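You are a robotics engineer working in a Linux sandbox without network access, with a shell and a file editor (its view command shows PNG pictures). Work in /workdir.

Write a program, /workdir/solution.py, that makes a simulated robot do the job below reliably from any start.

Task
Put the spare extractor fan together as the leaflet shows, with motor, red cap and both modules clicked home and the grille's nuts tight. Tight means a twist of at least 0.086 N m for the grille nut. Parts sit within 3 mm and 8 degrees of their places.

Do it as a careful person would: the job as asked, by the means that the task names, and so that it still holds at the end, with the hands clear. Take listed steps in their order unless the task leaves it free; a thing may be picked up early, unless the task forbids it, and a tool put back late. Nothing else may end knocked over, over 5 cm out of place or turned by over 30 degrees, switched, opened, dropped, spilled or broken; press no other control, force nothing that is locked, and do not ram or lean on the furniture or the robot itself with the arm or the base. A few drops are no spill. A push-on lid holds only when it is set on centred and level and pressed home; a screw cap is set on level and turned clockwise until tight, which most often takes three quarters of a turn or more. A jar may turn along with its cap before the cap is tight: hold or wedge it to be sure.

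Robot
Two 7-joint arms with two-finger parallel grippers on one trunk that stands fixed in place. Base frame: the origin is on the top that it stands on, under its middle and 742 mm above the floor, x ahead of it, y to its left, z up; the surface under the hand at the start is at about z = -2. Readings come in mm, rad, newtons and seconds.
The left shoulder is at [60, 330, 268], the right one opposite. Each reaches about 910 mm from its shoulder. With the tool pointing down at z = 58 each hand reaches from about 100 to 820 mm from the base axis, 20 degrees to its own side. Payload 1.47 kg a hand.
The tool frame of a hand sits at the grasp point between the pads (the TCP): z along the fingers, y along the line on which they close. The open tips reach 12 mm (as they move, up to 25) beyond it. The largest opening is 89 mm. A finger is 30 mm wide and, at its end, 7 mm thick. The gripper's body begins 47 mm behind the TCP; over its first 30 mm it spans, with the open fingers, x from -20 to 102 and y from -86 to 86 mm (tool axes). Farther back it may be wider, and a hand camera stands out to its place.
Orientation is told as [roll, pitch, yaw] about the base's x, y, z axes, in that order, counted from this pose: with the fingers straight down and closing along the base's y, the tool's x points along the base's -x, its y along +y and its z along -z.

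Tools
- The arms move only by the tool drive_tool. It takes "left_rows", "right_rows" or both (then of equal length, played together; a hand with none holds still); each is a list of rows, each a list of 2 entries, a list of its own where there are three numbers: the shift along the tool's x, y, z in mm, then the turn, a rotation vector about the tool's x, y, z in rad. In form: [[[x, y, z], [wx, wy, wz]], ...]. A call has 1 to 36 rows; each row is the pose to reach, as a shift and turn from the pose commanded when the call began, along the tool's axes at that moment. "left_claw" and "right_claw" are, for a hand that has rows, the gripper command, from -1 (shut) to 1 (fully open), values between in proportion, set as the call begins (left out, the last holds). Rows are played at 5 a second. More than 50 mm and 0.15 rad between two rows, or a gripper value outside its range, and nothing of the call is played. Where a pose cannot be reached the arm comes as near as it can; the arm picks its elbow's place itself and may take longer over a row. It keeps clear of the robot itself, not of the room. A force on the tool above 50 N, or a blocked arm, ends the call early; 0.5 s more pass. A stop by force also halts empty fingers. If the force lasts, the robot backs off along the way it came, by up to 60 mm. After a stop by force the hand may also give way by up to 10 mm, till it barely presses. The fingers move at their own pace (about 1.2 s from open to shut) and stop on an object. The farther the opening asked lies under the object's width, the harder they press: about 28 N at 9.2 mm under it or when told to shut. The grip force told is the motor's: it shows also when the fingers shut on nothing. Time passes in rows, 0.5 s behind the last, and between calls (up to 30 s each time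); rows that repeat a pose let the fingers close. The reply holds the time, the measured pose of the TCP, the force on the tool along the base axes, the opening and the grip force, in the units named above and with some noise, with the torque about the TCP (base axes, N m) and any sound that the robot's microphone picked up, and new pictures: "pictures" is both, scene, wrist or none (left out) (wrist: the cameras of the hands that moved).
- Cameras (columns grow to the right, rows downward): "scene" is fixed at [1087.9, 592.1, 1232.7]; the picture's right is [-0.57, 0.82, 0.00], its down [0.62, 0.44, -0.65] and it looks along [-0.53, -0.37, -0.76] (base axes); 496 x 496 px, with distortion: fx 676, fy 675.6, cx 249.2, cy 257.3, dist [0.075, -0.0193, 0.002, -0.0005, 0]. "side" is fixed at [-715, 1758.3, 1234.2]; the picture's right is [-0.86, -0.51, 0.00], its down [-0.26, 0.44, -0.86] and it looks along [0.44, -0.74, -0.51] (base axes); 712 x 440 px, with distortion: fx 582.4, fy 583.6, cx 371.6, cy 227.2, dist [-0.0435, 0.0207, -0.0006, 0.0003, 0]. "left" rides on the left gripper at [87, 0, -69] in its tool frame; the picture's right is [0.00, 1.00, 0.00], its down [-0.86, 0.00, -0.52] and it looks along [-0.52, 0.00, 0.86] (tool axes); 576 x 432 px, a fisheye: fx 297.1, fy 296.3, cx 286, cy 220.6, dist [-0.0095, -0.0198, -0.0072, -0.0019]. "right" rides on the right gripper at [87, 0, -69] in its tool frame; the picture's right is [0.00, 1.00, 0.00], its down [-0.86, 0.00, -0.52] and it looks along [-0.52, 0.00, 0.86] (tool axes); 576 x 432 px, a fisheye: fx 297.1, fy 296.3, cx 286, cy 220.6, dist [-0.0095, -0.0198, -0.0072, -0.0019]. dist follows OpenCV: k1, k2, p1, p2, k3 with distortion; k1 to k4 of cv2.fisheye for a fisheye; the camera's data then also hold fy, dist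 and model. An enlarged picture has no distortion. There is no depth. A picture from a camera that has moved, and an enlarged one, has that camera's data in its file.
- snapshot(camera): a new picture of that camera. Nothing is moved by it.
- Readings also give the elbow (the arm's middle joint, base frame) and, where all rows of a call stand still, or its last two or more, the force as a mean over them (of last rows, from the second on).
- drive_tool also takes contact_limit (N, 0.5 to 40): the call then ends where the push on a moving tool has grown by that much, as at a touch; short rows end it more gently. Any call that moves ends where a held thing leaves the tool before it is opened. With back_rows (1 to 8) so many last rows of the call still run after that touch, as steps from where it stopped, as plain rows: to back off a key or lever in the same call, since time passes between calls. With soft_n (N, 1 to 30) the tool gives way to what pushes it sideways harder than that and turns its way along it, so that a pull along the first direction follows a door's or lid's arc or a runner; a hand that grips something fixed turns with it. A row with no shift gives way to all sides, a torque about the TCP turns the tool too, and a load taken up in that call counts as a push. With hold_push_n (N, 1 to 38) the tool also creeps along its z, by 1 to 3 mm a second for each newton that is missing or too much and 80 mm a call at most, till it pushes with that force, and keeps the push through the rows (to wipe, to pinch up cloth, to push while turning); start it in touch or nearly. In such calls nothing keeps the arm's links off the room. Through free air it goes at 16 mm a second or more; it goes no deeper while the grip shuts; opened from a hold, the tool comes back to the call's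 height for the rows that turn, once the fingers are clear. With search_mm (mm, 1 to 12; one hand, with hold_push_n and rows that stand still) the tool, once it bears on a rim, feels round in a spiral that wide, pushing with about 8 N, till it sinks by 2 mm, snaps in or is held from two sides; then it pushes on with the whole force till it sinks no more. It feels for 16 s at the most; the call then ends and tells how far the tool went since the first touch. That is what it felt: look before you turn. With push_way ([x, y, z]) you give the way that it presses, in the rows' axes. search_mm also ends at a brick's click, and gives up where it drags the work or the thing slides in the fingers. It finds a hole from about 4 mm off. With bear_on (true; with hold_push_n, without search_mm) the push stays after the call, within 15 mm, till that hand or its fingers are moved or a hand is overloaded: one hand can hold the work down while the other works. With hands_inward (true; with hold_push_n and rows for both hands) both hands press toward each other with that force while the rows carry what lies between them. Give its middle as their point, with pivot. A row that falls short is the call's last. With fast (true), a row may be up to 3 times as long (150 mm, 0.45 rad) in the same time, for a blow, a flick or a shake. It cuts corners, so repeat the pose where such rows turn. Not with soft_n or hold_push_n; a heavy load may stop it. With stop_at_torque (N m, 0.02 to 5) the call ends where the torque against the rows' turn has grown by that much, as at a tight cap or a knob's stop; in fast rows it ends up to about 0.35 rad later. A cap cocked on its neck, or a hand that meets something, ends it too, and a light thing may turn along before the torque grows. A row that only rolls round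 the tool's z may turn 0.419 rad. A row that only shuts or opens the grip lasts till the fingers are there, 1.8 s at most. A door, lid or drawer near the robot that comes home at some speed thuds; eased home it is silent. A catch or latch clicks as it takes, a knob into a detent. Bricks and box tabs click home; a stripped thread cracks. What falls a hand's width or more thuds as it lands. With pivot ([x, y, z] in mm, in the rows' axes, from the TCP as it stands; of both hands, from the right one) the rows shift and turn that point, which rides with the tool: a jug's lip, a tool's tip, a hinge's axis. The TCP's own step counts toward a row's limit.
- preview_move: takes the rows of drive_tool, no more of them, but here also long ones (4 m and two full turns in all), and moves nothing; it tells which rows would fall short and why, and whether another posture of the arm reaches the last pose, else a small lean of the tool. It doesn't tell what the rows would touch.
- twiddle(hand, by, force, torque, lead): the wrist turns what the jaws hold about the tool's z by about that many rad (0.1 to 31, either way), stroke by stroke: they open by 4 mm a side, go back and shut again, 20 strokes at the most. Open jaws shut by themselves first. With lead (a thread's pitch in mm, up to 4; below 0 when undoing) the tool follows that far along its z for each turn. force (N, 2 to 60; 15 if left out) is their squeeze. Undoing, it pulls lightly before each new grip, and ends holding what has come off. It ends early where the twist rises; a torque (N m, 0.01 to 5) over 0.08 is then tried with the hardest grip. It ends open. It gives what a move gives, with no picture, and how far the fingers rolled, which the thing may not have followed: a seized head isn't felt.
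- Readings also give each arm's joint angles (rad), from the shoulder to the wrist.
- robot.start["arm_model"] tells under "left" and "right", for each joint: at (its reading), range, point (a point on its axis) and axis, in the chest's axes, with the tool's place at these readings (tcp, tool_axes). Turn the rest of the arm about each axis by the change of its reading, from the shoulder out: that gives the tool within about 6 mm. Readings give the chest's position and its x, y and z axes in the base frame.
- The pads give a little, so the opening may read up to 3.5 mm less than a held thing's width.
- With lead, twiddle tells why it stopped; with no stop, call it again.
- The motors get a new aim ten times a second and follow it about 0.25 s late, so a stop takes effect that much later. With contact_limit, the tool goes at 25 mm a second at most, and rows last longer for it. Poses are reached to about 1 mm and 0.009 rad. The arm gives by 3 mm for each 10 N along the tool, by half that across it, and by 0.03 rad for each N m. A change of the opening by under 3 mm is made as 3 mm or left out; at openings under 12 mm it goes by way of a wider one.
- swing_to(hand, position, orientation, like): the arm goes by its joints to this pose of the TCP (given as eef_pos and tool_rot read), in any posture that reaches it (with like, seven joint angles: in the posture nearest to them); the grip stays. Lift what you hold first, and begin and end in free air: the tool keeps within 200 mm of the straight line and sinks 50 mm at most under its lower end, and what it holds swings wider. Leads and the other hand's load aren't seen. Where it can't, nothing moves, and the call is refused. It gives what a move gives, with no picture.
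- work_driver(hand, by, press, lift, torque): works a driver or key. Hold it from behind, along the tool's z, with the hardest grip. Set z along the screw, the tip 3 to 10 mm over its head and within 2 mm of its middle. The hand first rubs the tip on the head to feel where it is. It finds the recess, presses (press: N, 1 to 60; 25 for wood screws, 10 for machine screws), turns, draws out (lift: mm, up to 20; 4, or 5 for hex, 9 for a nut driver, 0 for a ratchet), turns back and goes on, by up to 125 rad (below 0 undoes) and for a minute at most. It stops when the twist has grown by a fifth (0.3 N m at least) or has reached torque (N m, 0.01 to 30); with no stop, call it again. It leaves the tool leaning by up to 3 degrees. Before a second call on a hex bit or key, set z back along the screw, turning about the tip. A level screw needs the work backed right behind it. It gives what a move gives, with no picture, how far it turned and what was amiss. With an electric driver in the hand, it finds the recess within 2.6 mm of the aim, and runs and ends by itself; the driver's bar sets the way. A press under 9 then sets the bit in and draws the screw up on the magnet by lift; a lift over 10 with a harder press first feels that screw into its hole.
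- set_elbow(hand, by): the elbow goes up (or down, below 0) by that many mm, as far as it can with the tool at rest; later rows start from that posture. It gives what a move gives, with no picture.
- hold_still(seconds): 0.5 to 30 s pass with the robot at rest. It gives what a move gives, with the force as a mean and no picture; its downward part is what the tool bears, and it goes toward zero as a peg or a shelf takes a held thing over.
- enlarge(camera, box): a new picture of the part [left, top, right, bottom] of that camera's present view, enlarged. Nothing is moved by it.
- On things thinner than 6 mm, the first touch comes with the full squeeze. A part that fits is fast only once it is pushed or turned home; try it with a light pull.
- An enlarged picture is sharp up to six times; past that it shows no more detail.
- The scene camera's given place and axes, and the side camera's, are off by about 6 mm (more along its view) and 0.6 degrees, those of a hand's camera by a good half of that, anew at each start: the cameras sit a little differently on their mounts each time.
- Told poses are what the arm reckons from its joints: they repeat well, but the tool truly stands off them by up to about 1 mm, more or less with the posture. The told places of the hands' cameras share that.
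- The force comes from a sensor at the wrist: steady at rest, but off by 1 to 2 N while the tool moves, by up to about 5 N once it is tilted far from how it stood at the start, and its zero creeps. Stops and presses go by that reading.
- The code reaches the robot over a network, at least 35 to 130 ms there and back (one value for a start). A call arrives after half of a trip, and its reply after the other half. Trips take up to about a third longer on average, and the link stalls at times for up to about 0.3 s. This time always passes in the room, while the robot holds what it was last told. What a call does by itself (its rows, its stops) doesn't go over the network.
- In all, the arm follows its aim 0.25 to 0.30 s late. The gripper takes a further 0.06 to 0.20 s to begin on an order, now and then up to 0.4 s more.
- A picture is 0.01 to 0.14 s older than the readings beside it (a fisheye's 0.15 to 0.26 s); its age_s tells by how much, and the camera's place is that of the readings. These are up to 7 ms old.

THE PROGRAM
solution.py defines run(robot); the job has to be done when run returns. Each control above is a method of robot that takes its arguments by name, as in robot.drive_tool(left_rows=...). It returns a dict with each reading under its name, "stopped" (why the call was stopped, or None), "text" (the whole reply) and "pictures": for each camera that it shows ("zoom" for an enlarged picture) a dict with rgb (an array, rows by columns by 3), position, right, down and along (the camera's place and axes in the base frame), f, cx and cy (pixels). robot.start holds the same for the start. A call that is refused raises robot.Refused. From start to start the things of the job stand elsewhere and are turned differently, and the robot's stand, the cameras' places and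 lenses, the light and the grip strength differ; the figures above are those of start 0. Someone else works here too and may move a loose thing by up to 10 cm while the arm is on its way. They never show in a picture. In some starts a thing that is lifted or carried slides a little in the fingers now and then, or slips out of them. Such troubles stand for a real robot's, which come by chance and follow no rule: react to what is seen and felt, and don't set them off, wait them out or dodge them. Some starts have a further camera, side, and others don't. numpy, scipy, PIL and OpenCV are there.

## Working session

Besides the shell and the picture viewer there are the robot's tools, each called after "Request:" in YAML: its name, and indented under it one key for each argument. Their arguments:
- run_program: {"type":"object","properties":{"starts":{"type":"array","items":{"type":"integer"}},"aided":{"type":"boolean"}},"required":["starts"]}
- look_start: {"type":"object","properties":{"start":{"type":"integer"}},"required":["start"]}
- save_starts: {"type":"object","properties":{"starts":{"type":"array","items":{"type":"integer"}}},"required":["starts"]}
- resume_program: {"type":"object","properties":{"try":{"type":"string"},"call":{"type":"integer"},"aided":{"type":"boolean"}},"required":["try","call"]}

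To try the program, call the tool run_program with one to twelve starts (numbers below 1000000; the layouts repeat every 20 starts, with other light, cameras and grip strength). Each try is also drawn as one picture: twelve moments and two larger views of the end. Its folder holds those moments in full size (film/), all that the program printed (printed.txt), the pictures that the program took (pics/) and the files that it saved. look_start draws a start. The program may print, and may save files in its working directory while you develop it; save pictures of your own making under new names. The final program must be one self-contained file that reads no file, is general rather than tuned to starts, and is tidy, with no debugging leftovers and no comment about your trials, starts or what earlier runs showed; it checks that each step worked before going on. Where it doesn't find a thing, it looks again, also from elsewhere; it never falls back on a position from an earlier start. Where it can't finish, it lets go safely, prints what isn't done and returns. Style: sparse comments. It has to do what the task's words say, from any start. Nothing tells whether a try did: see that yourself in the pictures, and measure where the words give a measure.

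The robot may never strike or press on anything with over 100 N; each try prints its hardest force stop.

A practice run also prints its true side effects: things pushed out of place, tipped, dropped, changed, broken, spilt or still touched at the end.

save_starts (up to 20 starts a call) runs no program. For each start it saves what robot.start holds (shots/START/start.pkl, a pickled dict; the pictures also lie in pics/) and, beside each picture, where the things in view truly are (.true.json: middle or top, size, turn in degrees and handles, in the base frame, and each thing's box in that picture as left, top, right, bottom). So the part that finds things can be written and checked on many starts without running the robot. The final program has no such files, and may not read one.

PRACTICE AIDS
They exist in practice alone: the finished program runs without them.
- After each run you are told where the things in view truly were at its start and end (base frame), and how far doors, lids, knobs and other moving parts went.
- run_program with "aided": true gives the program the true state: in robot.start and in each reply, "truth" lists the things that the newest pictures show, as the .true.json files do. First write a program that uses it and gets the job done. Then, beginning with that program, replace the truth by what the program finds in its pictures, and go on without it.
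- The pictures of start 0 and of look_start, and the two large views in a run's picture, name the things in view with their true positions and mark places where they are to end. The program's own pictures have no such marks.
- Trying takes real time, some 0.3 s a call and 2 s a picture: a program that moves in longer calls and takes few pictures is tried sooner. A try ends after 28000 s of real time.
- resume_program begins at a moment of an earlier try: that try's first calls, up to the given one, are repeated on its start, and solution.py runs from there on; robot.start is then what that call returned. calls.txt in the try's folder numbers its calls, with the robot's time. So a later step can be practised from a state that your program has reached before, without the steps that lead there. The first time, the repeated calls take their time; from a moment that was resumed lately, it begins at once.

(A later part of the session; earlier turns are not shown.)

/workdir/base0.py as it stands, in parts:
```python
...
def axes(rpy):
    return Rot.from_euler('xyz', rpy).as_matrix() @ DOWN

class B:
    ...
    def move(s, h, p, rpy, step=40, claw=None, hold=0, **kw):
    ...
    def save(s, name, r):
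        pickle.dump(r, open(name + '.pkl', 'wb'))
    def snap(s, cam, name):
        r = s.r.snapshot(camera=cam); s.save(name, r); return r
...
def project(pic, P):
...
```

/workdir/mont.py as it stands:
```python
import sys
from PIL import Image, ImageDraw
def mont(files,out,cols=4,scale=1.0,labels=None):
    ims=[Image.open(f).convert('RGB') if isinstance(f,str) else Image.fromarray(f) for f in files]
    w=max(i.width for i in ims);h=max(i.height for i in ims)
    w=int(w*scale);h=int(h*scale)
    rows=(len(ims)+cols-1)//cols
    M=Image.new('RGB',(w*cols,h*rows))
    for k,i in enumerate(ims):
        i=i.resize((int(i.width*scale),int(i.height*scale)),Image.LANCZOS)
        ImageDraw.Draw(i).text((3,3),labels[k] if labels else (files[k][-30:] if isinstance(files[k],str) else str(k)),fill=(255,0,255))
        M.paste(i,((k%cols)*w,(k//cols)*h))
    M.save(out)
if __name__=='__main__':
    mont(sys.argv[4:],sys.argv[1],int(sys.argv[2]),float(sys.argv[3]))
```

Request:
run_program:
  starts: [0]
  aided: true

```text
start 0: the program ran to its end; ended at 34 s after 55 calls; force stops 0; side effects: none; picture: runs/004_start0/film.png
truly, at the start (base frame, mm): spare fan housing middle [346.0, 60.0, 43.0], turned -87.0 degrees; fan impeller middle [419.0, 393.0, 13.0], turned -83.0 degrees; fan grille middle [332.0, -208.0, 24.0], turned -81.0 degrees; fan motor middle [313.0, 262.0, 33.0], turned -83.0 degrees; impeller cap middle [306.0, 332.0, 9.0], turned -83.0 degrees; timer module middle [297.0, 401.0, 19.0], turned -83.0 degrees; damp sensor module middle [434.0, 278.0, 19.0], turned -83.0 degrees; grille nut middle [203.0, -177.0, 10.0], turned -81.0 degrees; grille nut middle [218.0, -276.0, 10.0], turned -81.0 degrees; fan leaflet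 middle [617.0, 66.0, 130.0], turned -95.0 degrees; fan parts tray middle [366.0, 335.0, 4.0], turned -83.0 degrees; fan cover tray middle [287.0, -215.0, 4.0], turned -81.0 degrees
truly, at the end (base frame, mm): spare fan housing middle [346.0, 60.0, 43.0], turned -87.0 degrees; fan impeller middle [419.0, 393.0, 13.0], turned -83.0 degrees; fan grille middle [332.0, -208.0, 24.0], turned -81.0 degrees; fan motor middle [313.0, 262.0, 33.0], turned -83.0 degrees; impeller cap middle [306.0, 332.0, 9.0], turned -83.0 degrees; timer module middle [297.0, 401.0, 19.0], turned -83.0 degrees; damp sensor module middle [434.0, 278.0, 19.0], turned -83.0 degrees; grille nut middle [203.0, -177.0, 10.0], turned -81.0 degrees; grille nut middle [218.0, -276.0, 10.0], turned -81.0 degrees; fan parts tray middle [366.0, 335.0, 4.0], turned -83.0 degrees; fan cover tray middle [287.0, -215.0, 4.0], turned -81.0 degrees; fan leaflet middle [617.0, 66.0, 130.0], turned -95.0 degrees
ints allow a turn about the tool's z of: [6.283, 0.0]
chest position: [-0.0, -0.1, 268.1]
chest axes: [[1.0, 0.0, 0.0], [0.0, 1.0, 0.0], [0.0, 0.0, 1.0]]
move right [ 380 -200  200] -> [375.9, -264.9, 214.3] [0.009, -0.003, 1.361] F [0.2, 0.0, 0.4] w 89.0 None t 18.7 [2.267, -2.014, -0.717, 2.361, -1.257, 2.468, -3.065]
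move right [ 380 -100  220] -> [379.9, -99.8, 220.5] [0.0, 0.0, 1.567] F [-0.1, 0.0, 0.3] w 89.0 None t 20.3 [2.604, -1.747, -0.913, 2.173, -1.325, 2.208, -3.054]
move left [380  80 220] -> [381.1, 273.6, 216.8] [-0.015, -0.03, -1.312] F [0.0, 0.7, -0.2] w 89.0 None t 21.2 [2.231, -2.018, -0.712, 2.353, -1.258, 2.449, -3.061]
move right [ 380 -100  220] -> [379.9, -99.9, 220.5] [-0.002, -0.003, 1.567] F [0.1, -0.1, 0.3] w 89.0 None t 23.0 [2.601, -1.749, -0.913, 2.175, -1.326, 2.206, -3.054]
move right [ 380 -100  220] -> [380.0, -99.8, 219.6] [0.005, 0.002, 1.576] F [0.0, -0.1, 0.2] w 52.8 None t 25.1 [2.604, -1.747, -0.916, 2.168, -1.323, 2.208, -3.063]
move right [ 380 -100  220] -> [380.6, -100.8, 219.5] [-0.002, -0.003, 1.567] F [0.0, 0.1, 0.1] w 35.8 None t 27.2 [2.597, -1.751, -0.915, 2.178, -1.328, 2.204, -3.058]
move right [ 380 -100  220] -> [380.0, -99.9, 220.7] [0.002, 0.009, 1.574] F [0.0, -0.1, 0.1] w 22.1 None t 29.4 [2.608, -1.738, -0.918, 2.166, -1.321, 2.21, -3.06]
move right [ 380 -100  220] -> [380.0, -99.8, 219.5] [-0.002, -0.003, 1.566] F [0.2, -0.3, 0.3] w 6.1 None t 31.5 [2.599, -1.747, -0.916, 2.176, -1.325, 2.203, -3.054]
move right [ 380 -100  220] -> [380.0, -99.8, 219.5] [-0.002, -0.003, 1.566] F [0.0, -0.2, 0.2] w 0.0 None t 33.6 [2.599, -1.747, -0.916, 2.176, -1.325, 2.203, -3.054]
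time: 33.6
left_eef_pos: [381.1, 273.9, 216.7]
left_tool_rot: [-0.015, -0.03, -1.312]
left_wrist_force: [0.0, 0.7, -0.2]
left_mean force: [-0.08, 0.69, -0.17]
left_wrist_torque: [-0.12, 0.01, 0.0]
left_width: 89.0
left_grasp_force: 0.1
left_joint angles: [2.231, -2.018, -0.712, 2.353, -1.258, 2.449, -3.061]
left_elbow: [259.0, 531.9, 177.0]
right_eef_pos: [380.0, -99.8, 219.5]
right_tool_rot: [-0.002, -0.003, 1.566]
right_wrist_force: [0.0, -0.2, 0.2]
right_mean force: [0.08, -0.19, 0.19]
right_wrist_torque: [0.03, 0.0, 0.0]
right_width: 0.0
right_grasp_force: 22.8
right_joint angles: [2.599, -1.747, -0.916, 2.176, -1.325, 2.203, -3.054]
right_elbow: [332.9, -445.9, 248.0]
right joints allow a turn about the tool's z of: [6.283, 0.0]
chest position: [-0.0, -0.1, 268.1]
chest axes: [[1.0, 0.0, 0.0], [0.0, 1.0, 0.0], [0.0, 0.0, 1.0]]
```

```bash
cd /workdir; cat base0.py > solution.py; cat >> solution.py <<'E'

def run(robot):
    b = B(robot)
    T = {}
    for t in robot.start['truth']:
        T.setdefault(t['name'], t)
    b.move('right', [380, -280, 290], [0, 0, -1.0])
    def shot(h, P, half, nm):
        pic = b.snap(h, nm)['pictures'][h]
        c = project(pic, P)[0]; k = half / np.linalg.norm(P - pic['position']) * 297
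        r = robot.enlarge(camera=h, box=[int(max(0,c[0]-k)), int(max(0,c[1]-k)), int(min(575,c[0]+k)), int(min(431,c[1]+k))])
        r['reading'] = b.last
        b.save(nm + '_z', r)
    def view(h, name, tcp_off, pitch, yaw, half, tag, off=(0,0,0)):
        P = np.array(T[name]['centre'])
        tcp = np.array([P[0]+tcp_off[0], P[1]+tcp_off[1], tcp_off[2]])
        r = b.move(h, tcp, [0, pitch, yaw], hold=1)
        if np.linalg.norm(tcp - r[h+'_eef_pos']) > 5: print(r['text'])
        shot(h, P + off, half, name.replace(' ', '_') + tag)
    b.move('left', [380, 300, 200], [0, 0, 1.6])
    view('left', 'fan motor', (0, -20, 125), -0.7, 1.6, 42, '_b')
    view('left', 'impeller cap', (0, -30, 120), -0.7, 2.1, 30, '_a')
    view('left', 'timer module', (0, -30, 120), -0.7, 1.9, 38, '_a')
    view('left', 'fan impeller', (0, -50, 100), -0.7, 1.6, 55, '_a')
    view('left', 'damp sensor module', (0, -20, 120), -0.7, 1.6, 35, '_a')
    b.move('left', [380, 300, 250], [0, 0, 1.6])
    b.move('right', [380, -280, 200], [0, 0, -1.6])
    view('right', 'fan grille', (0, 50, 135), -0.7, -1.6, 100, '_a')
    view('right', 'fan grille', (0, 10, 110), -0.7, -1.6, 40, '_b', (0,0,10))
    view('right', 'grille nut', (0, 30, 110), -0.7, -1.6, 30, '_a')
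    b.move('right', [380, -200, 220], [0, 0, -1.57])
    b.move('right', [380, -50, 220], [0, 0, -1.57])
    b.move('left', [380, 250, 280], [0, 0, 3.1])
    b.move('left', [380, 250, 280], [0, 0, 4.71])
    b.move('left', [380, 80, 260], [0, -0.9, 4.71])
    for c in (1, 0.2, -0.2, -0.5, -0.85, -1):
        r = b.move('right', [380, -50, 220], [0, 0, -1.57], claw=c, hold=5)
        shot('left', np.array([380, -50, 240.]), 90, f'grip{c}')
        b.snap('right', f'own{c}')
E
```

```text
(no output)
```

Request:
run_program:
  starts: [0]
  aided: true

```text
start 0: the program ran to its end; ended at 49 s after 57 calls; force stops 0; side effects: none; picture: runs/005_start0/film.png
truly, at the start (base frame, mm): spare fan housing middle [346.0, 60.0, 43.0], turned -87.0 degrees; fan impeller middle [419.0, 393.0, 13.0], turned -83.0 degrees; fan grille middle [332.0, -208.0, 24.0], turned -81.0 degrees; fan motor middle [313.0, 262.0, 33.0], turned -83.0 degrees; impeller cap middle [306.0, 332.0, 9.0], turned -83.0 degrees; timer module middle [297.0, 401.0, 19.0], turned -83.0 degrees; damp sensor module middle [434.0, 278.0, 19.0], turned -83.0 degrees; grille nut middle [203.0, -177.0, 10.0], turned -81.0 degrees; grille nut middle [218.0, -276.0, 10.0], turned -81.0 degrees; fan leaflet middle [617.0, 66.0, 130.0], turned -95.0 degrees; fan parts tray middle [366.0, 335.0, 4.0], turned -83.0 degrees; fan cover tray middle [287.0, -215.0, 4.0], turned -81.0 degrees
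truly, at the end (base frame, mm): spare fan housing middle [346.0, 60.0, 43.0], turned -87.0 degrees; fan impeller middle [419.0, 393.0, 13.0], turned -83.0 degrees; fan grille middle [332.0, -208.0, 24.0], turned -81.0 degrees; fan motor middle [313.0, 262.0, 33.0], turned -83.0 degrees; impeller cap middle [306.0, 332.0, 9.0], turned -83.0 degrees; timer module middle [297.0, 401.0, 19.0], turned -83.0 degrees; damp sensor module middle [434.0, 278.0, 19.0], turned -83.0 degrees; grille nut middle [203.0, -177.0, 10.0], turned -81.0 degrees; grille nut middle [218.0, -276.0, 10.0], turned -81.0 degrees; fan cover tray middle [287.0, -215.0, 4.0], turned -81.0 degrees; fan leaflet middle [617.0, 66.0, 130.0], turned -95.0 degrees; fan parts tray middle [366.0, 335.0, 4.0], turned -83.0 degrees
truly, parts that move: teal welcome box left inner wall turns from 90 (shut) to 0 (open) degrees: -0 at the start, -0 to -0 on the way, -0 at the end
648, -0.595, -0.459, 2.457, -0.271, 1.239, -1.199]
move right [ 380 -280  200] -> [380.1, -280.3, 199.1] [-0.005, 0.002, -1.599] F [0.2, -0.1, -0.1] w 89.0 None t 18.3 [0.649, -0.522, -0.457, 2.564, -0.25, 1.073, -1.173]
move right [ 332. -158.  135.] -> [333.0, -157.8, 134.8] [0.009, -0.7, -1.606] F [0.1, 0.9, 1.4] w 89.0 None t 20.3 [0.827, 0.072, 0.033, 2.29, -0.431, 1.375, -0.461]
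move right [ 332. -198.  110.] -> [331.1, -197.8, 110.2] [0.0, -0.703, -1.601] F [0.0, 1.1, 1.3] w 89.0 None t 21.8 [0.785, 0.038, 0.002, 2.419, -0.48, 1.272, -0.469]
move right [ 203. -147.  110.] -> [203.3, -147.6, 110.4] [0.0, -0.703, -1.598] F [0.2, 0.9, 1.4] w 89.0 None t 23.6 [0.953, -0.052, 0.199, 2.512, -0.248, 1.351, -0.257]
move right [ 380 -200  220] -> [380.4, -201.1, 219.6] [-0.002, 0.007, -1.568] F [0.1, 0.0, 0.1] w 89.0 None t 25.6 [0.763, -0.442, -0.347, 2.468, -0.157, 1.096, -1.056]
move right [380 -50 220] -> [380.4, -48.9, 219.6] [-0.002, -0.004, -1.573] F [0.1, 0.0, -0.1] w 89.0 None t 27.1 [0.894, -0.133, -0.166, 2.21, -0.026, 1.066, -0.827]
move left [380 250 280] -> [380.0, 249.3, 280.5] [-0.002, 0.0, 3.105] F [-0.2, 0.3, 0.0] w 89.0 None t 29.9 [0.387, -0.511, -0.113, 2.365, -0.059, 1.286, 0.269]
move left [380 250 280] -> [379.1, 251.1, 279.9] [0.0, -0.002, -1.576] F [-0.2, 0.4, -0.1] w 89.0 None t 33.8 [0.044, -0.52, 0.162, 2.368, 0.084, 1.288, 1.726]
move left [380  80 260] -> [380.6, 79.4, 260.0] [0.0, -0.897, -1.574] F [-0.3, 0.3, 0.2] w 89.0 None t 35.8 [0.367, -0.412, -0.072, 2.566, 1.058, 0.991, 1.243]
move right [380 -50 220] -> [380.0, -50.3, 220.1] [0.0, 0.0, -1.571] F [0.3, -0.1, -0.2] w 89.0 None t 37.8 [0.892, -0.14, -0.168, 2.215, -0.026, 1.065, -0.831]
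move right [380 -50 220] -> [380.2, -49.2, 220.3] [0.0, 0.0, -1.573] F [0.1, -0.2, 0.1] w 52.8 None t 39.9 [0.894, -0.136, -0.166, 2.211, -0.024, 1.065, -0.829]
move right [380 -50 220] -> [380.0, -51.0, 220.0] [0.0, 0.0, -1.564] F [0.2, 0.0, 0.1] w 35.8 None t 42.0 [0.892, -0.14, -0.168, 2.217, -0.026, 1.065, -0.84]
move right [380 -50 220] -> [379.5, -49.8, 219.9] [0.0, 0.0, -1.572] F [0.0, -0.2, 0.1] w 22.1 None t 44.2 [0.892, -0.14, -0.166, 2.215, -0.026, 1.065, -0.829]
move right [380 -50 220] -> [380.2, -49.7, 219.8] [0.0, 0.0, -1.572] F [0.1, -0.1, 0.1] w 6.1 None t 46.3 [0.892, -0.136, -0.166, 2.211, -0.024, 1.065, -0.829]
move right [380 -50 220] -> [380.2, -49.7, 219.8] [0.0, 0.0, -1.572] F [0.1, -0.3, 0.2] w 0.0 None t 48.5 [0.892, -0.136, -0.166, 2.211, -0.024, 1.065, -0.829]
```

```bash
cd /workdir; python3 mont.py v/a.png 3 1 $(ls runs/005_start0/pics/*zoom.png | head -9);  python3 mont.py v/b.png 3 0.9 $(ls runs/005_start0/pics/*zoom.png | tail -5) $(ls runs/005_start0/pics/*right.png | tail -4)
```

```text
(no output)
```

View /workdir/v/a.png

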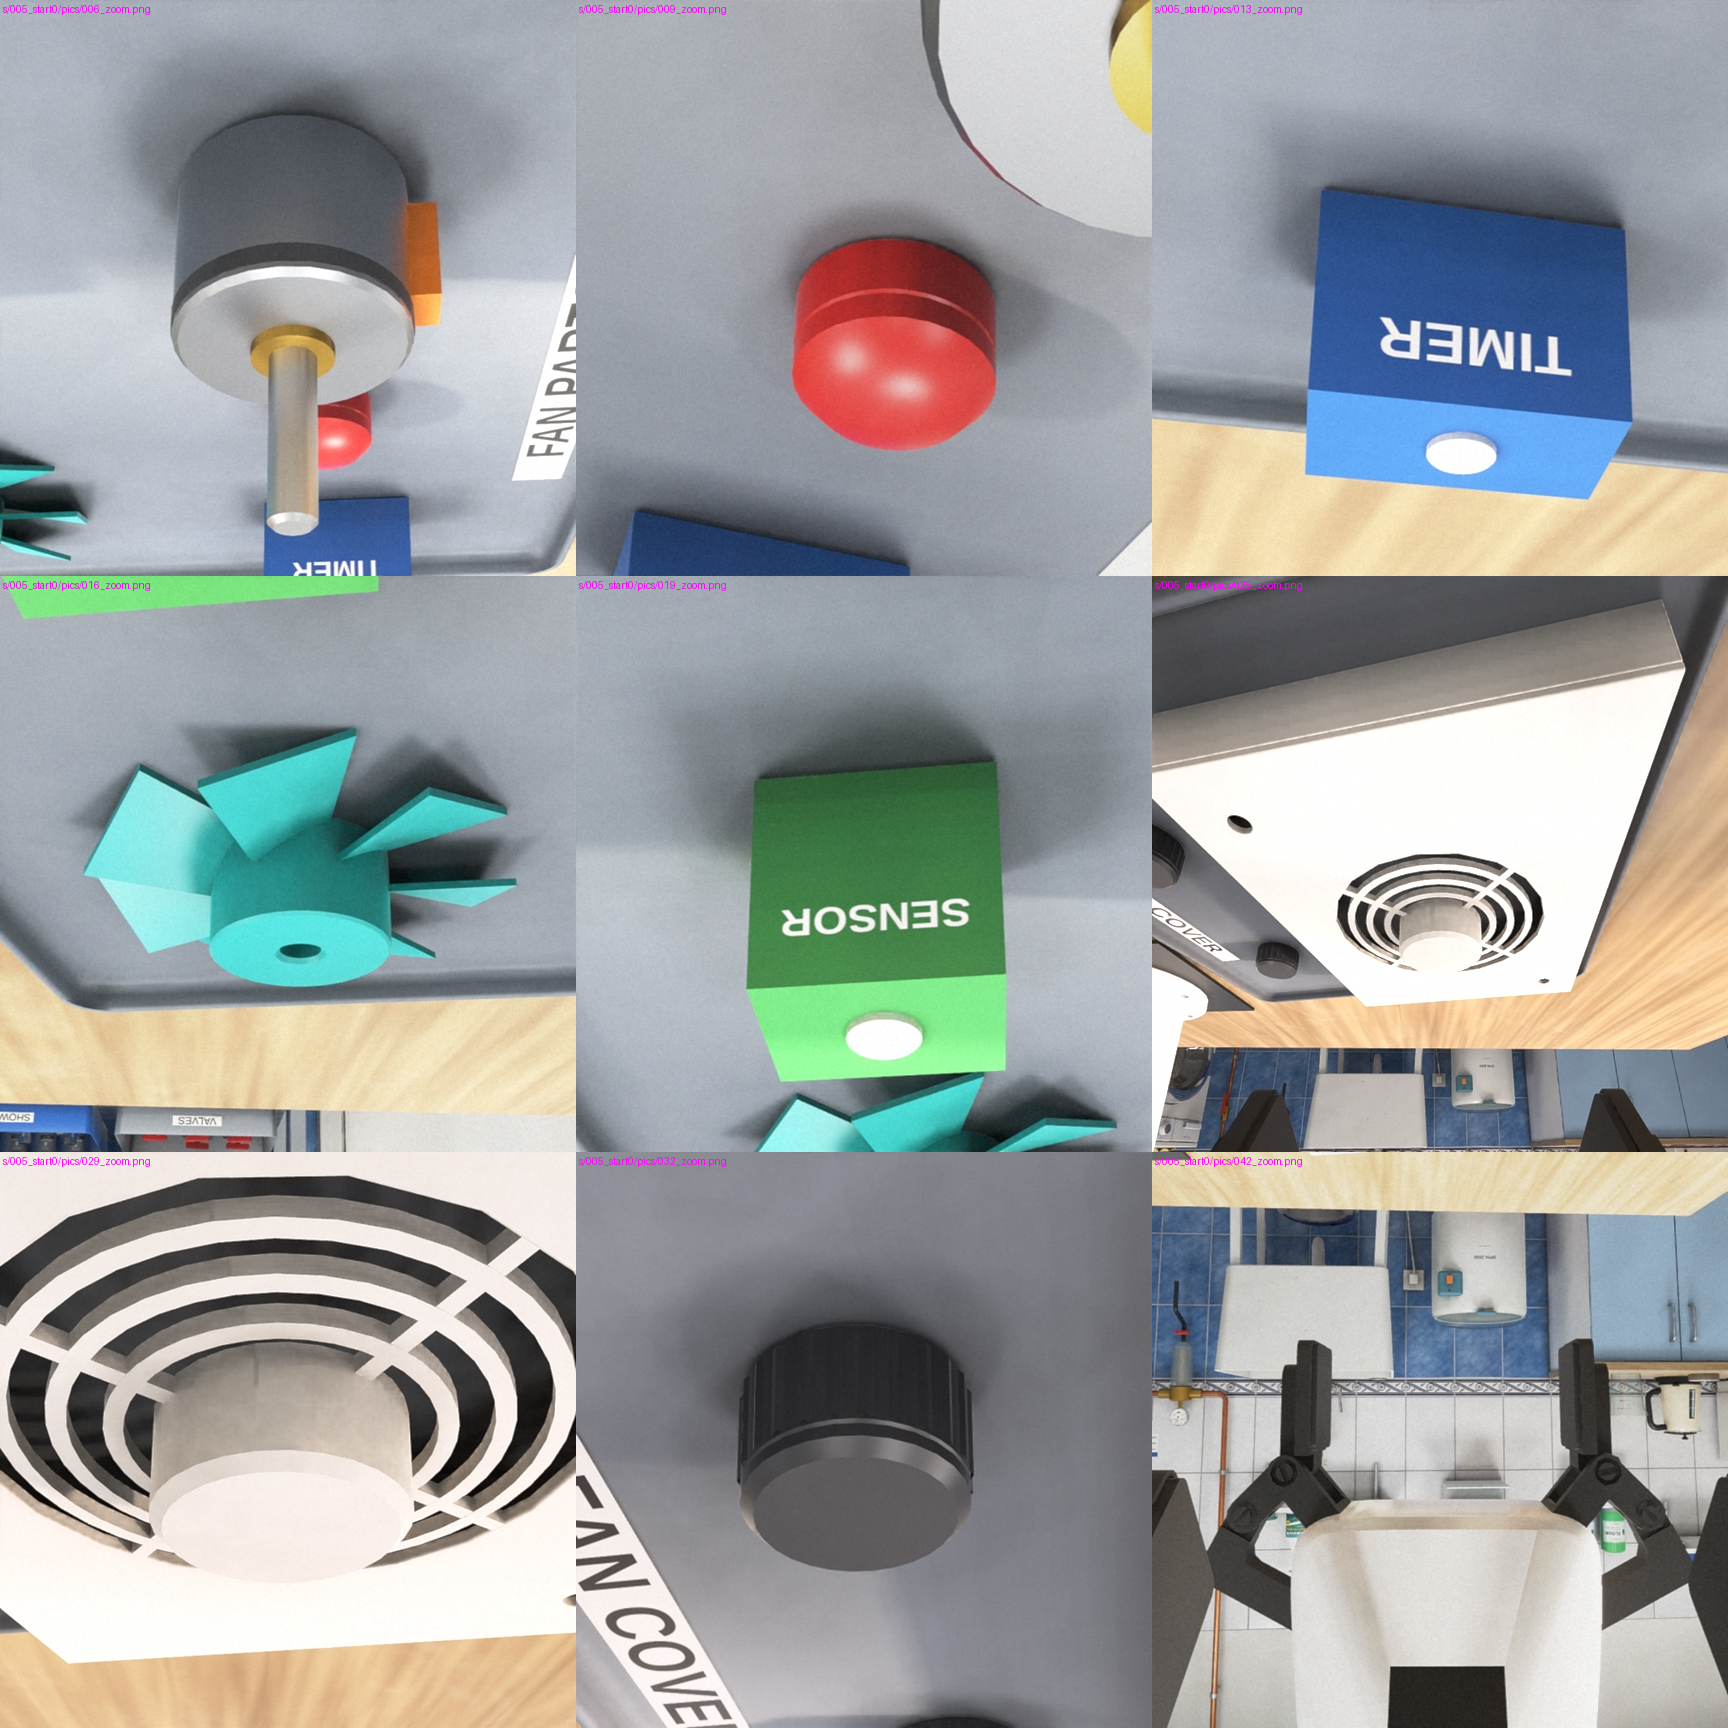

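View /workdir/v/b.png

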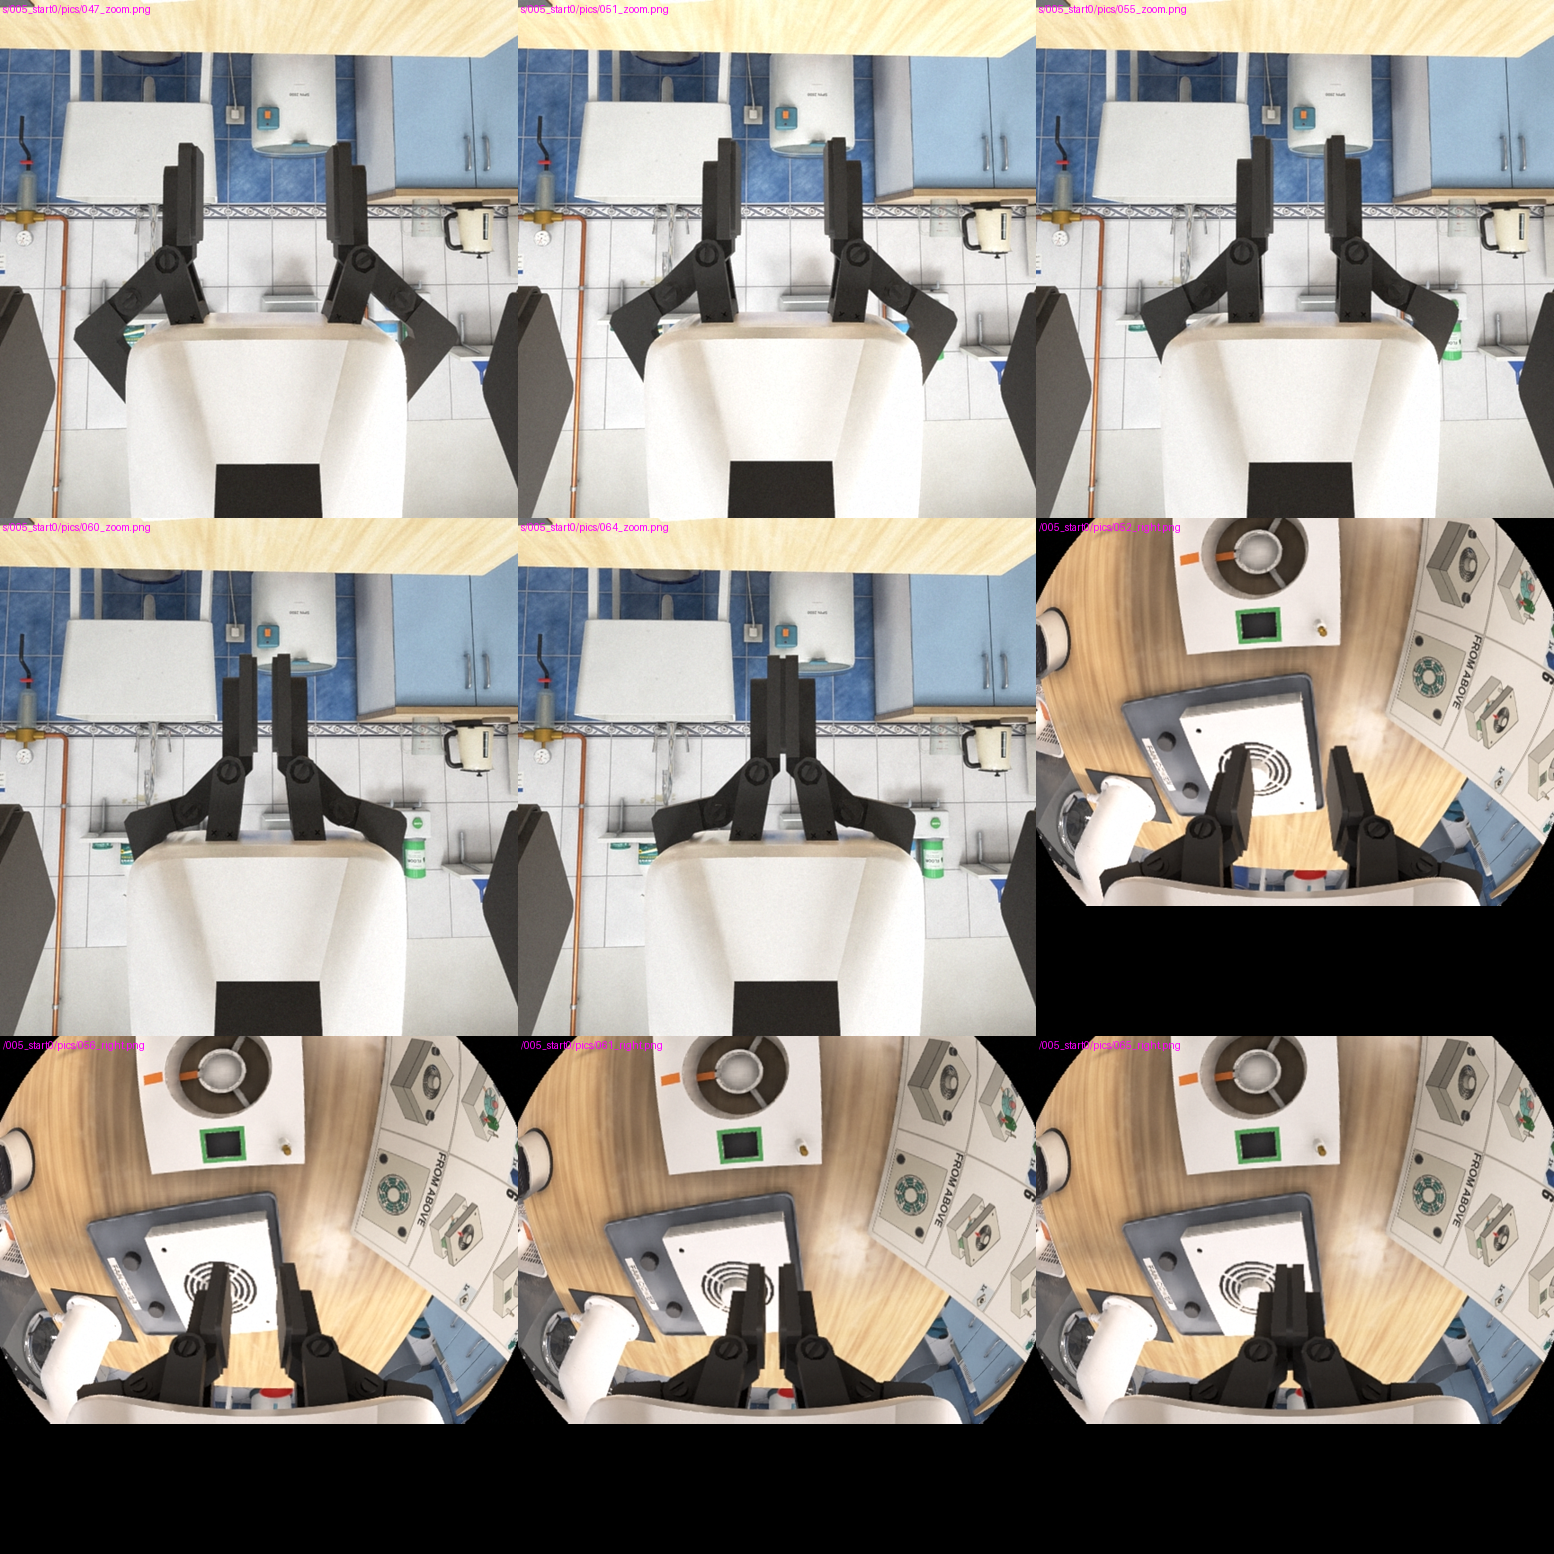

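```bash
cd /workdir; cat > t1.py <<'E'
import pickle,glob,numpy as np
from base0 import *
np.set_printoptions(precision=4,suppress=True,linewidth=150)
for f in sorted(glob.glob('runs/00[35]*/*_z.pkl')):
    r=pickle.load(open(f,'rb')); p=r['pictures']['zoom']; rd=r['reading']
    h=min(('left','right'),key=lambda h:np.linalg.norm(p['position']-rd[h+'_eef_pos']))
    R=axes(rd[h+'_tool_rot']); t=np.array(rd[h+'_eef_pos'])
    C=np.stack([p['right'],p['down'],p['along']],1)
    print(f[-28:].ljust(28),h,np.round(R.T@(p['position']-t),1),np.round(C.T@(t-p['position']),2),(R.T@C)[:,2],(R.T@C)[:,0],rd[h+'_tool_rot'])
for s in range(8):
    rd=pickle.load(open(f'shots/{s}/start.pkl','rb'))
    for h in ('left','right'):
        p=rd['pictures'][h]
        R=axes(rd[h+'_tool_rot']); t=np.array(rd[h+'_eef_pos'])
        C=np.stack([p['right'],p['down'],p['along']],1)
        print(s,h,np.round(R.T@(p['position']-t),1),np.round(C.T@(t-p['position']),2),(R.T@C)[:,2],(R.T@C)[:,0],p['f'],p['cx'],p['cy'],p['dist'])
E
python3 t1.py
```

```text
0/damp_sensor_module_a_z.pkl left [ 86.1   0.2 -70. ] [ -0.32  37.21 104.56] [-0.5192  0.0013  0.8547] [ 0.001   1.     -0.0009] [0.014, -0.581, -0.068]
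03_start0/fan_grille_a_z.pkl right [ 86.7  -0.  -69.8] [ -0.05  38.12 104.53] [-0.517   0.0002  0.856 ] [0.0016 1.     0.0008] [0.077, -0.466, 0.897]
03_start0/fan_grille_b_z.pkl right [ 86.6  -0.1 -69.7] [  0.04  38.09 104.49] [-0.517   0.0001  0.8561] [0.0014 1.     0.0007] [0.077, -0.466, 0.897]
_start0/fan_impeller_a_z.pkl left [ 85.5   0.2 -69.7] [ -0.3   36.99 103.95] [-0.5185  0.0007  0.855 ] [ 0.0009  1.     -0.0001] [0.012, -0.592, -0.043]
003_start0/fan_motor_a_z.pkl left [ 85.8   0.2 -69.8] [ -0.27  37.15 104.19] [-0.5187  0.0009  0.855 ] [ 0.0009  1.     -0.0004] [0.002, -0.597, 0.002]
003_start0/fan_motor_b_z.pkl left [ 85.7  -0.  -69.8] [ -0.2   37.13 104.09] [-0.5186  0.0016  0.855 ] [ 0.0016  1.     -0.0011] [0.003, -0.597, -0.012]
03_start0/grille_nut_a_z.pkl right [ 86.8  -0.2 -69.6] [  0.16  38.25 104.5 ] [-0.5175 -0.0002  0.8558] [0.0011 0.9999 0.0008] [0.077, -0.466, 0.906]
_start0/impeller_cap_a_z.pkl left [ 85.8   0.4 -70. ] [ -0.36  37.08 104.3 ] [-0.5184 -0.0004  0.8551] [0.     1.     0.0005] [0.012, -0.592, -0.024]
t0/spare_fan_housing_a_z.pkl left [ 85.4   0.2 -69.7] [ -0.22  36.93 103.86] [-0.5181 -0.0009  0.8553] [0.0014 1.     0.002 ] [0.002, 0.0, 0.0]
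t0/spare_fan_housing_b_z.pkl left [ 85.6   0.  -70. ] [ -0.39  37.01 104.15] [-0.5176  0.0034  0.8556] [ 0.0023  1.     -0.0026] [-0.002, -0.003, -1.3]
t0/spare_fan_housing_c_z.pkl left [ 85.3   0.1 -70. ] [ -0.03  36.58 104.05] [-0.5188 -0.0004  0.8548] [-0.0004  1.      0.0003] [0.003, -0.002, 0.002]
t0/spare_fan_housing_d_z.pkl left [ 85.4   0.4 -69.7] [ -0.28  37.05 103.9 ] [-0.5173 -0.0018  0.8559] [-0.0001  1.      0.0021] [0.002, -0.004, 1.299]
t0/spare_fan_housing_e_z.pkl left [ 85.9   0.1 -69.8] [ -0.19  37.1  104.31] [-0.5196  0.0005  0.8544] [0.0015 1.     0.0004] [-0.007, 0.503, -0.003]
t0/spare_fan_housing_f_z.pkl left [ 85.8   0.1 -69.8] [ -0.12  37.23 104.15] [-0.5178  0.0003  0.8556] [ 0.0006  1.     -0.0001] [0.001, 0.396, 0.0]
t0/spare_fan_housing_g_z.pkl left [ 86.1   0.6 -69.8] [ -0.85  37.31 104.37] [-0.5198  0.0029  0.8543] [ 0.0011  1.     -0.0027] [-0.002, 0.101, -1.502]
t0/spare_fan_housing_h_z.pkl left [ 85.7  -0.2 -69.5] [ -0.    37.21 103.88] [-0.5184  0.0023  0.8551] [ 0.0013  1.     -0.0019] [-0.002, -0.602, 0.0]
_start0/timer_module_a_z.pkl left [ 85.3  -0.  -70. ] [ -0.25  36.62 104.09] [-0.5186  0.0017  0.8551] [ 0.0025  1.0001 -0.0005] [0.012, -0.592, -0.035]
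0/damp_sensor_module_a_z.pkl left [ 85.5   0.  -69.4] [ -0.14  37.34 103.64] [-0.517   0.0003  0.8561] [0.0015 1.0001 0.0005] [0.002, -0.698, 1.599]
05_start0/fan_grille_a_z.pkl right [ 86.6   0.1 -69.8] [ -0.12  38.15 104.53] [-0.5161  0.0003  0.8565] [-0.0005  1.     -0.0008] [0.009, -0.7, -1.606]
05_start0/fan_grille_b_z.pkl right [ 87.1  -0.3 -69.3] [  0.04  38.67 104.36] [-0.517   0.0024  0.856 ] [ 0.0006  1.     -0.0024] [0.0, -0.703, -1.601]
_start0/fan_impeller_a_z.pkl left [ 85.6   0.2 -69.7] [ -0.31  37.21 103.91] [-0.517  -0.0005  0.856 ] [0.0024 1.     0.0021] [0.004, -0.698, 1.604]
005_start0/fan_motor_b_z.pkl left [ 85.3   0.2 -69.6] [ -0.28  37.12 103.62] [-0.5158  0.0006  0.8567] [0.0018 1.0001 0.0004] [0.0, -0.703, 1.604]
05_start0/grille_nut_a_z.pkl right [ 87.   -0.  -69.4] [  0.13  38.61 104.38] [-0.5169 -0.0004  0.856 ] [-0.0017  1.     -0.0006] [0.0, -0.703, -1.598]
ns/005_start0/grip-0.2_z.pkl left [ 85.5   0.1 -70. ] [ -0.17  37.11 104.09] [-0.5165  0.0013  0.8563] [-0.0004  1.     -0.0018] [0.002, -0.899, -1.576]
ns/005_start0/grip-0.5_z.pkl left [ 85.5   0.1 -70. ] [ -0.17  37.11 104.09] [-0.5165  0.0013  0.8563] [-0.0004  1.     -0.0018] [0.002, -0.899, -1.576]
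s/005_start0/grip-0.85_z.pkl left [ 85.5   0.1 -70. ] [ -0.17  37.11 104.09] [-0.5165  0.0013  0.8563] [-0.0004  1.     -0.0018] [0.002, -0.899, -1.576]
runs/005_start0/grip-1_z.pkl left [ 85.5   0.1 -70. ] [ -0.17  37.11 104.09] [-0.5165  0.0013  0.8563] [-0.0004  1.     -0.0018] [0.002, -0.899, -1.576]
uns/005_start0/grip0.2_z.pkl left [ 85.5   0.1 -70. ] [ -0.17  37.11 104.09] [-0.5165  0.0013  0.8563] [-0.0004  1.     -0.0018] [0.002, -0.899, -1.576]
runs/005_start0/grip1_z.pkl  left [ 85.5   0.1 -70. ] [ -0.17  37.11 104.09] [-0.5165  0.0013  0.8563] [-0.0004  1.     -0.0017] [0.002, -0.899, -1.576]
_start0/impeller_cap_a_z.pkl left [ 86.1   0.2 -69.9] [ -0.15  37.7  104.3 ] [-0.5158 -0.0012  0.8566] [0.0005 1.     0.0016] [0.002, -0.7, 2.103]
_start0/timer_module_a_z.pkl left [ 85.6  -0.  -69.6] [ -0.11  37.28 103.83] [-0.517   0.0003  0.856 ] [0.002  1.     0.0007] [-0.002, -0.7, 1.892]
0 left [ 85.5  -0.2 -69.9] [  0.14  36.88 104.09] [-0.5184  0.0002  0.8551] [0.0009 1.     0.0003] 297.1 286.0 220.6 [-0.0095 -0.0198 -0.0072 -0.0019]
0 right [ 86.8  -0.4 -69.6] [  0.26  38.17 104.47] [-0.5181  0.0002  0.8554] [0.0019 1.     0.0008] 297.1 286.0 220.6 [-0.0095 -0.0198 -0.0072 -0.0019]
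1 left [ 85.7   0.3 -69.8] [ -0.21  37.11 104.11] [-0.5183 -0.0004  0.8552] [-0.0005  1.      0.0003] 297.1 286.0 220.6 [-0.0095 -0.0198 -0.0072 -0.0019]
1 right [ 87.2  -0.2 -69.1] [  0.15  38.8  104.28] [-0.518   0.0006  0.8554] [-0.0007  1.     -0.0011] 297.1 286.0 220.6 [-0.0095 -0.0198 -0.0072 -0.0019]
2 left [ 85.5   0.2 -69.9] [ -0.25  37.06 104.09] [-0.5171  0.0001  0.856 ] [0.0009 1.     0.0004] 297.1 286.0 220.6 [-0.0095 -0.0198 -0.0072 -0.0019]
2 right [ 86.7  -0.1 -69.4] [  0.16  38.48 104.17] [-0.5158 -0.0011  0.8567] [0.0008 1.     0.0018] 297.1 286.0 220.6 [-0.0095 -0.0198 -0.0072 -0.0019]
3 left [ 85.7  -0.2 -69.7] [  0.19  37.29 103.98] [-0.5173 -0.0001  0.8558] [0.0005 1.     0.0004] 297.1 286.0 220.6 [-0.0095 -0.0198 -0.0072 -0.0019]
3 right [ 86.9   0.2 -69.7] [ -0.24  38.41 104.57] [-0.5165  0.0001  0.8563] [0.0007 1.     0.0003] 297.1 286.0 220.6 [-0.0095 -0.0198 -0.0072 -0.0019]
4 left [ 85.5   0.1 -69.6] [ -0.03  37.07 103.83] [-0.5181 -0.0002  0.8553] [-0.0009  1.     -0.0003] 297.1 286.0 220.6 [-0.0095 -0.0198 -0.0072 -0.0019]
4 right [ 87.2  -0.3 -69.6] [  0.48  38.51 104.72] [-0.5183 -0.001   0.8553] [-0.0028  1.     -0.0004] 297.1 286.0 220.6 [-0.0095 -0.0198 -0.0072 -0.0019]
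5 left [ 85.7  -0.1 -69.9] [ -0.04  37.11 104.19] [-0.518   0.0012  0.8555] [ 0.0018  1.     -0.0003] 297.1 286.0 220.6 [-0.0095 -0.0198 -0.0072 -0.0019]
5 right [ 86.9   0.1 -69.2] [ -0.05  38.41 104.24] [-0.5187 -0.0006  0.855 ] [0.0005 1.     0.0009] 297.1 286.0 220.6 [-0.0095 -0.0198 -0.0072 -0.0019]
6 left [ 85.7   0.1 -69.8] [ -0.03  37.23 104.07] [-0.5173 -0.0006  0.8558] [-0.0004  1.      0.0005] 297.1 286.0 220.6 [-0.0095 -0.0198 -0.0072 -0.0019]
6 right [ 87.1   0.1 -69.5] [ -0.06  38.55 104.55] [-0.5176  0.0001  0.8556] [-0.001   1.     -0.0007] 297.1 286.0 220.6 [-0.0095 -0.0198 -0.0072 -0.0019]
7 left [ 85.8   0.1 -69.7] [ -0.1   37.34 104.06] [-0.5178 -0.0002  0.8555] [0.0007 1.     0.0006] 297.1 286.0 220.6 [-0.0095 -0.0198 -0.0072 -0.0019]
7 right [ 86.8  -0.1 -69.4] [ -0.13  38.38 104.25] [-0.5172  0.0016  0.8559] [ 0.0024  1.     -0.0005] 297.1 286.0 220.6 [-0.0095 -0.0198 -0.0072 -0.0019]
```

```bash
cd /workdir; cat > dev.py <<'E'
import numpy as np, cv2, pickle, glob
from scipy.spatial.transform import Rotation as Rot
from scipy.optimize import least_squares
from PIL import Image
np.set_printoptions(precision=3,suppress=True,linewidth=160)
def load(f,k='zoom'):
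    return pickle.load(open(f,'rb'))['pictures'][k]
def cam(pic,e=np.zeros(6)):
    C=np.stack([pic['right'],pic['down'],pic['along']],1)
    return pic['position']+C@e[:3], C@Rot.from_rotvec(e[3:6]).as_matrix()
def proj(pic,P,e=np.zeros(6)):
    t,C=cam(pic,e); Q=(np.atleast_2d(P)-t)@C
    return np.stack([pic['cx']+pic['f']*Q[:,0]/Q[:,2],pic['cy']+pic['f']*Q[:,1]/Q[:,2]],1)
def back(pic,uv,z,e=np.zeros(6)):
    t,C=cam(pic,e); uv=np.atleast_2d(uv)
    d=np.stack([(uv[:,0]-pic['cx'])/pic['f'],(uv[:,1]-pic['cy'])/pic['f'],np.ones(len(uv))],1)@C.T
    return t+d*((z-t[2])/d[:,2])[:,None]
def rect(cx,cy,a,b,z,n=12):
    c=np.array([[-a,-b],[a,-b],[a,b],[-a,b],[-a,-b]])/2+[cx,cy]
    s=np.linspace(.1,.9,n)[:,None]
    P=np.concatenate([c[i]*(1-s)+c[i+1]*s for i in range(4)])
    T=np.concatenate([np.tile((c[i+1]-c[i])/np.linalg.norm(c[i+1]-c[i]),(n,1)) for i in range(4)])
    return np.c_[P,np.full(len(P),z),T,np.zeros(len(P))]
def circ(cx,cy,r,z,n=48,a0=0,a1=2*np.pi):
    a=np.linspace(a0,a1,n,endpoint=False)
    return np.c_[cx+r*np.cos(a),cy+r*np.sin(a),np.full(n,z),-np.sin(a),np.cos(a),np.zeros(n)]
def place(M,x,y,z,yaw):
    R=Rot.from_euler('z',yaw).as_matrix()
    return np.c_[M[:,:3]@R.T+[x,y,z],M[:,3:6]@R.T]
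def edges(img,uv,nrm,reach,pol):
    s=np.arange(-reach-1,reach+1.01,0.5)
    tn=np.c_[-nrm[:,1],nrm[:,0]]
    pr=0
    for o in(-2,-1,0,1,2):
        X=(uv+o*tn)[:,None,:]+s[None,:,None]*nrm[:,None,:]
        pr=pr+cv2.remap(img,X[...,0].astype('f4'),X[...,1].astype('f4'),cv2.INTER_LINEAR,borderMode=cv2.BORDER_REPLICATE)/5
    g=(pr[:,4:]-pr[:,:-4]); s=s[2:-2]
    g=np.linalg.norm(g,axis=2) if g.ndim==3 else g*np.reshape(pol,(-1,1))
    k=np.clip(g.argmax(1),1,len(s)-2); i=np.arange(len(k))
    a,b,c=g[i,k-1],g[i,k],g[i,k+1]
    off=s[k]+0.5*np.clip(0.5*(a-c)/(a-2*b+c-1e-6),-1,1)
    ok=(b>8)&(b>=a)&(b>=c)&(uv.min(1)>4)&(uv[:,0]<img.shape[1]-4)&(uv[:,1]<img.shape[0]-4)
    return uv+off[:,None]*nrm, ok
def uvn(pic,M,e):
    uv=proj(pic,M[:,:3],e); t=proj(pic,M[:,:3]+0.1*M[:,3:6],e)-uv
    t/=np.linalg.norm(t,axis=1)[:,None]
    return uv,np.c_[-t[:,1],t[:,0]]
def draw(pic,Ms,e,k=2):
    im=cv2.resize(pic['rgb'],None,fx=k,fy=k,interpolation=cv2.INTER_CUBIC)
    for u in proj(pic,np.concatenate(Ms)[:,:3],e):
        u=(u+.5)*k-.5
        cv2.circle(im,(int(round(u[0]*8)),int(round(u[1]*8))),8,(255,0,255),-1,cv2.LINE_AA,3)
    return im
E
cat > t2.py <<'E'
from dev import *
from mont import mont
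pics=[load(f'runs/003_start0/spare_fan_housing_{c}_z.pkl') for c in 'abcdeh']+[load('runs/002_start0/spare_fan_housing_z.pkl')]
def model(g):
    Ms=[rect(0,0,150,190,0,20),rect(g[0],g[1],g[2],g[3],g[12]),rect(g[4],g[5],g[6],g[7],g[12]),rect(g[8],0,g[9],g[10],g[12],5),circ(0,0,g[11],0)]
    pol=np.concatenate([np.full(len(m),p) for m,p in zip(Ms,[-1,1,1,1,1])])
    return np.concatenate(Ms),pol
x=np.r_[np.zeros(6),346,60,48,np.radians(3),0,  0,73,53,33,0,-73,41,33,-59,18.5,10,48,0]
for reach in (14,10,6,3,3):
    M,pol=model(x[11:]); W=place(M,*x[6:10]); obs=[]
    for p in pics:
        img=cv2.GaussianBlur(p['rgb'].min(2).astype('f4'),(0,0),0.7)
        uv,n=uvn(p,W,x[:6]); q,ok=edges(img,uv,n,reach,pol); obs.append((q,n,ok))
    def res(x):
        M,pol=model(x[11:]); W=place(M,*x[6:10])
        return np.concatenate([(((proj(p,W[:,:3],x[:6])-q)*n).sum(1)+x[10]*pol)[ok] for p,(q,n,ok) in zip(pics,obs)])
    s=least_squares(res,x,loss='cauchy',f_scale=reach/8,x_scale='jac'); x=s.x
    print(reach,np.median(abs(s.fun)),len(s.fun),x[:3],np.degrees(x[3:6]),x[6:9],np.degrees(x[9]),x[10],x[11:])
np.save('x0.npy',x)
k=0
for q,n,ok in obs:
    print(np.median(abs(s.fun[k:k+ok.sum()]))); k+=ok.sum()
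mont([draw(p,[place(model(x[11:])[0],*x[6:10])],x[:6],1) for p in pics[:6]],'v/a.png',3)
E
python3 t2.py
```

```text
14 7.021388448115927 1519 [-0. -0. -0.] [ 0. -0. -0.] [346.  60.  48.] 2.999999999459627 -3.7523796355194767e-10 [  0.    73.    53.    33.     0.   -73.    41.    33.   -59.    18.5   10.78  48.     0.  ]
10 0.3376394234216228 1185 [-1.672 -4.492 -0.892] [ 0.076 -0.003  0.001] [346.324  59.978  47.578] 3.205461366906016 0.21757047888499179 [ -0.045  73.077  52.798  32.863   0.018 -73.088  40.842  32.906 -59.502  18.727   9.698  47.475  -0.125]
6 0.2512477649690227 1703 [-2.135 -5.072 -0.844] [ 0.022  0.108 -0.004] [346.31   59.954  47.049] 3.2814886149760527 0.0970599035226664 [ -0.124  72.942  52.976  33.024  -0.07  -72.932  40.973  32.986 -59.52   18.831   9.822  47.852   0.319]
3 0.22697459961603972 1661 [-2.26  -4.964 -0.856] [ 0.044  0.146 -0.034] [346.299  59.948  47.07 ] 3.3237630811155032 0.08511873468147574 [ -0.114  72.928  52.979  33.045  -0.053 -72.912  40.981  32.979 -59.519  18.788   9.827  47.862   0.381]
3 0.22696712641281197 1656 [-2.27  -4.965 -0.867] [ 0.044  0.15  -0.037] [346.296  59.95   47.069] 3.3283548869181123 0.0799512303854579 [ -0.108  72.93   52.992  33.052  -0.053 -72.919  40.984  32.985 -59.521  18.79    9.837  47.868   0.384]
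0.20413495696961603
0.1268026087905146
0.5173789257512381
0.14816646099638164
0.1367139212084191
0.28843599042863016
1.1359599595696472
```

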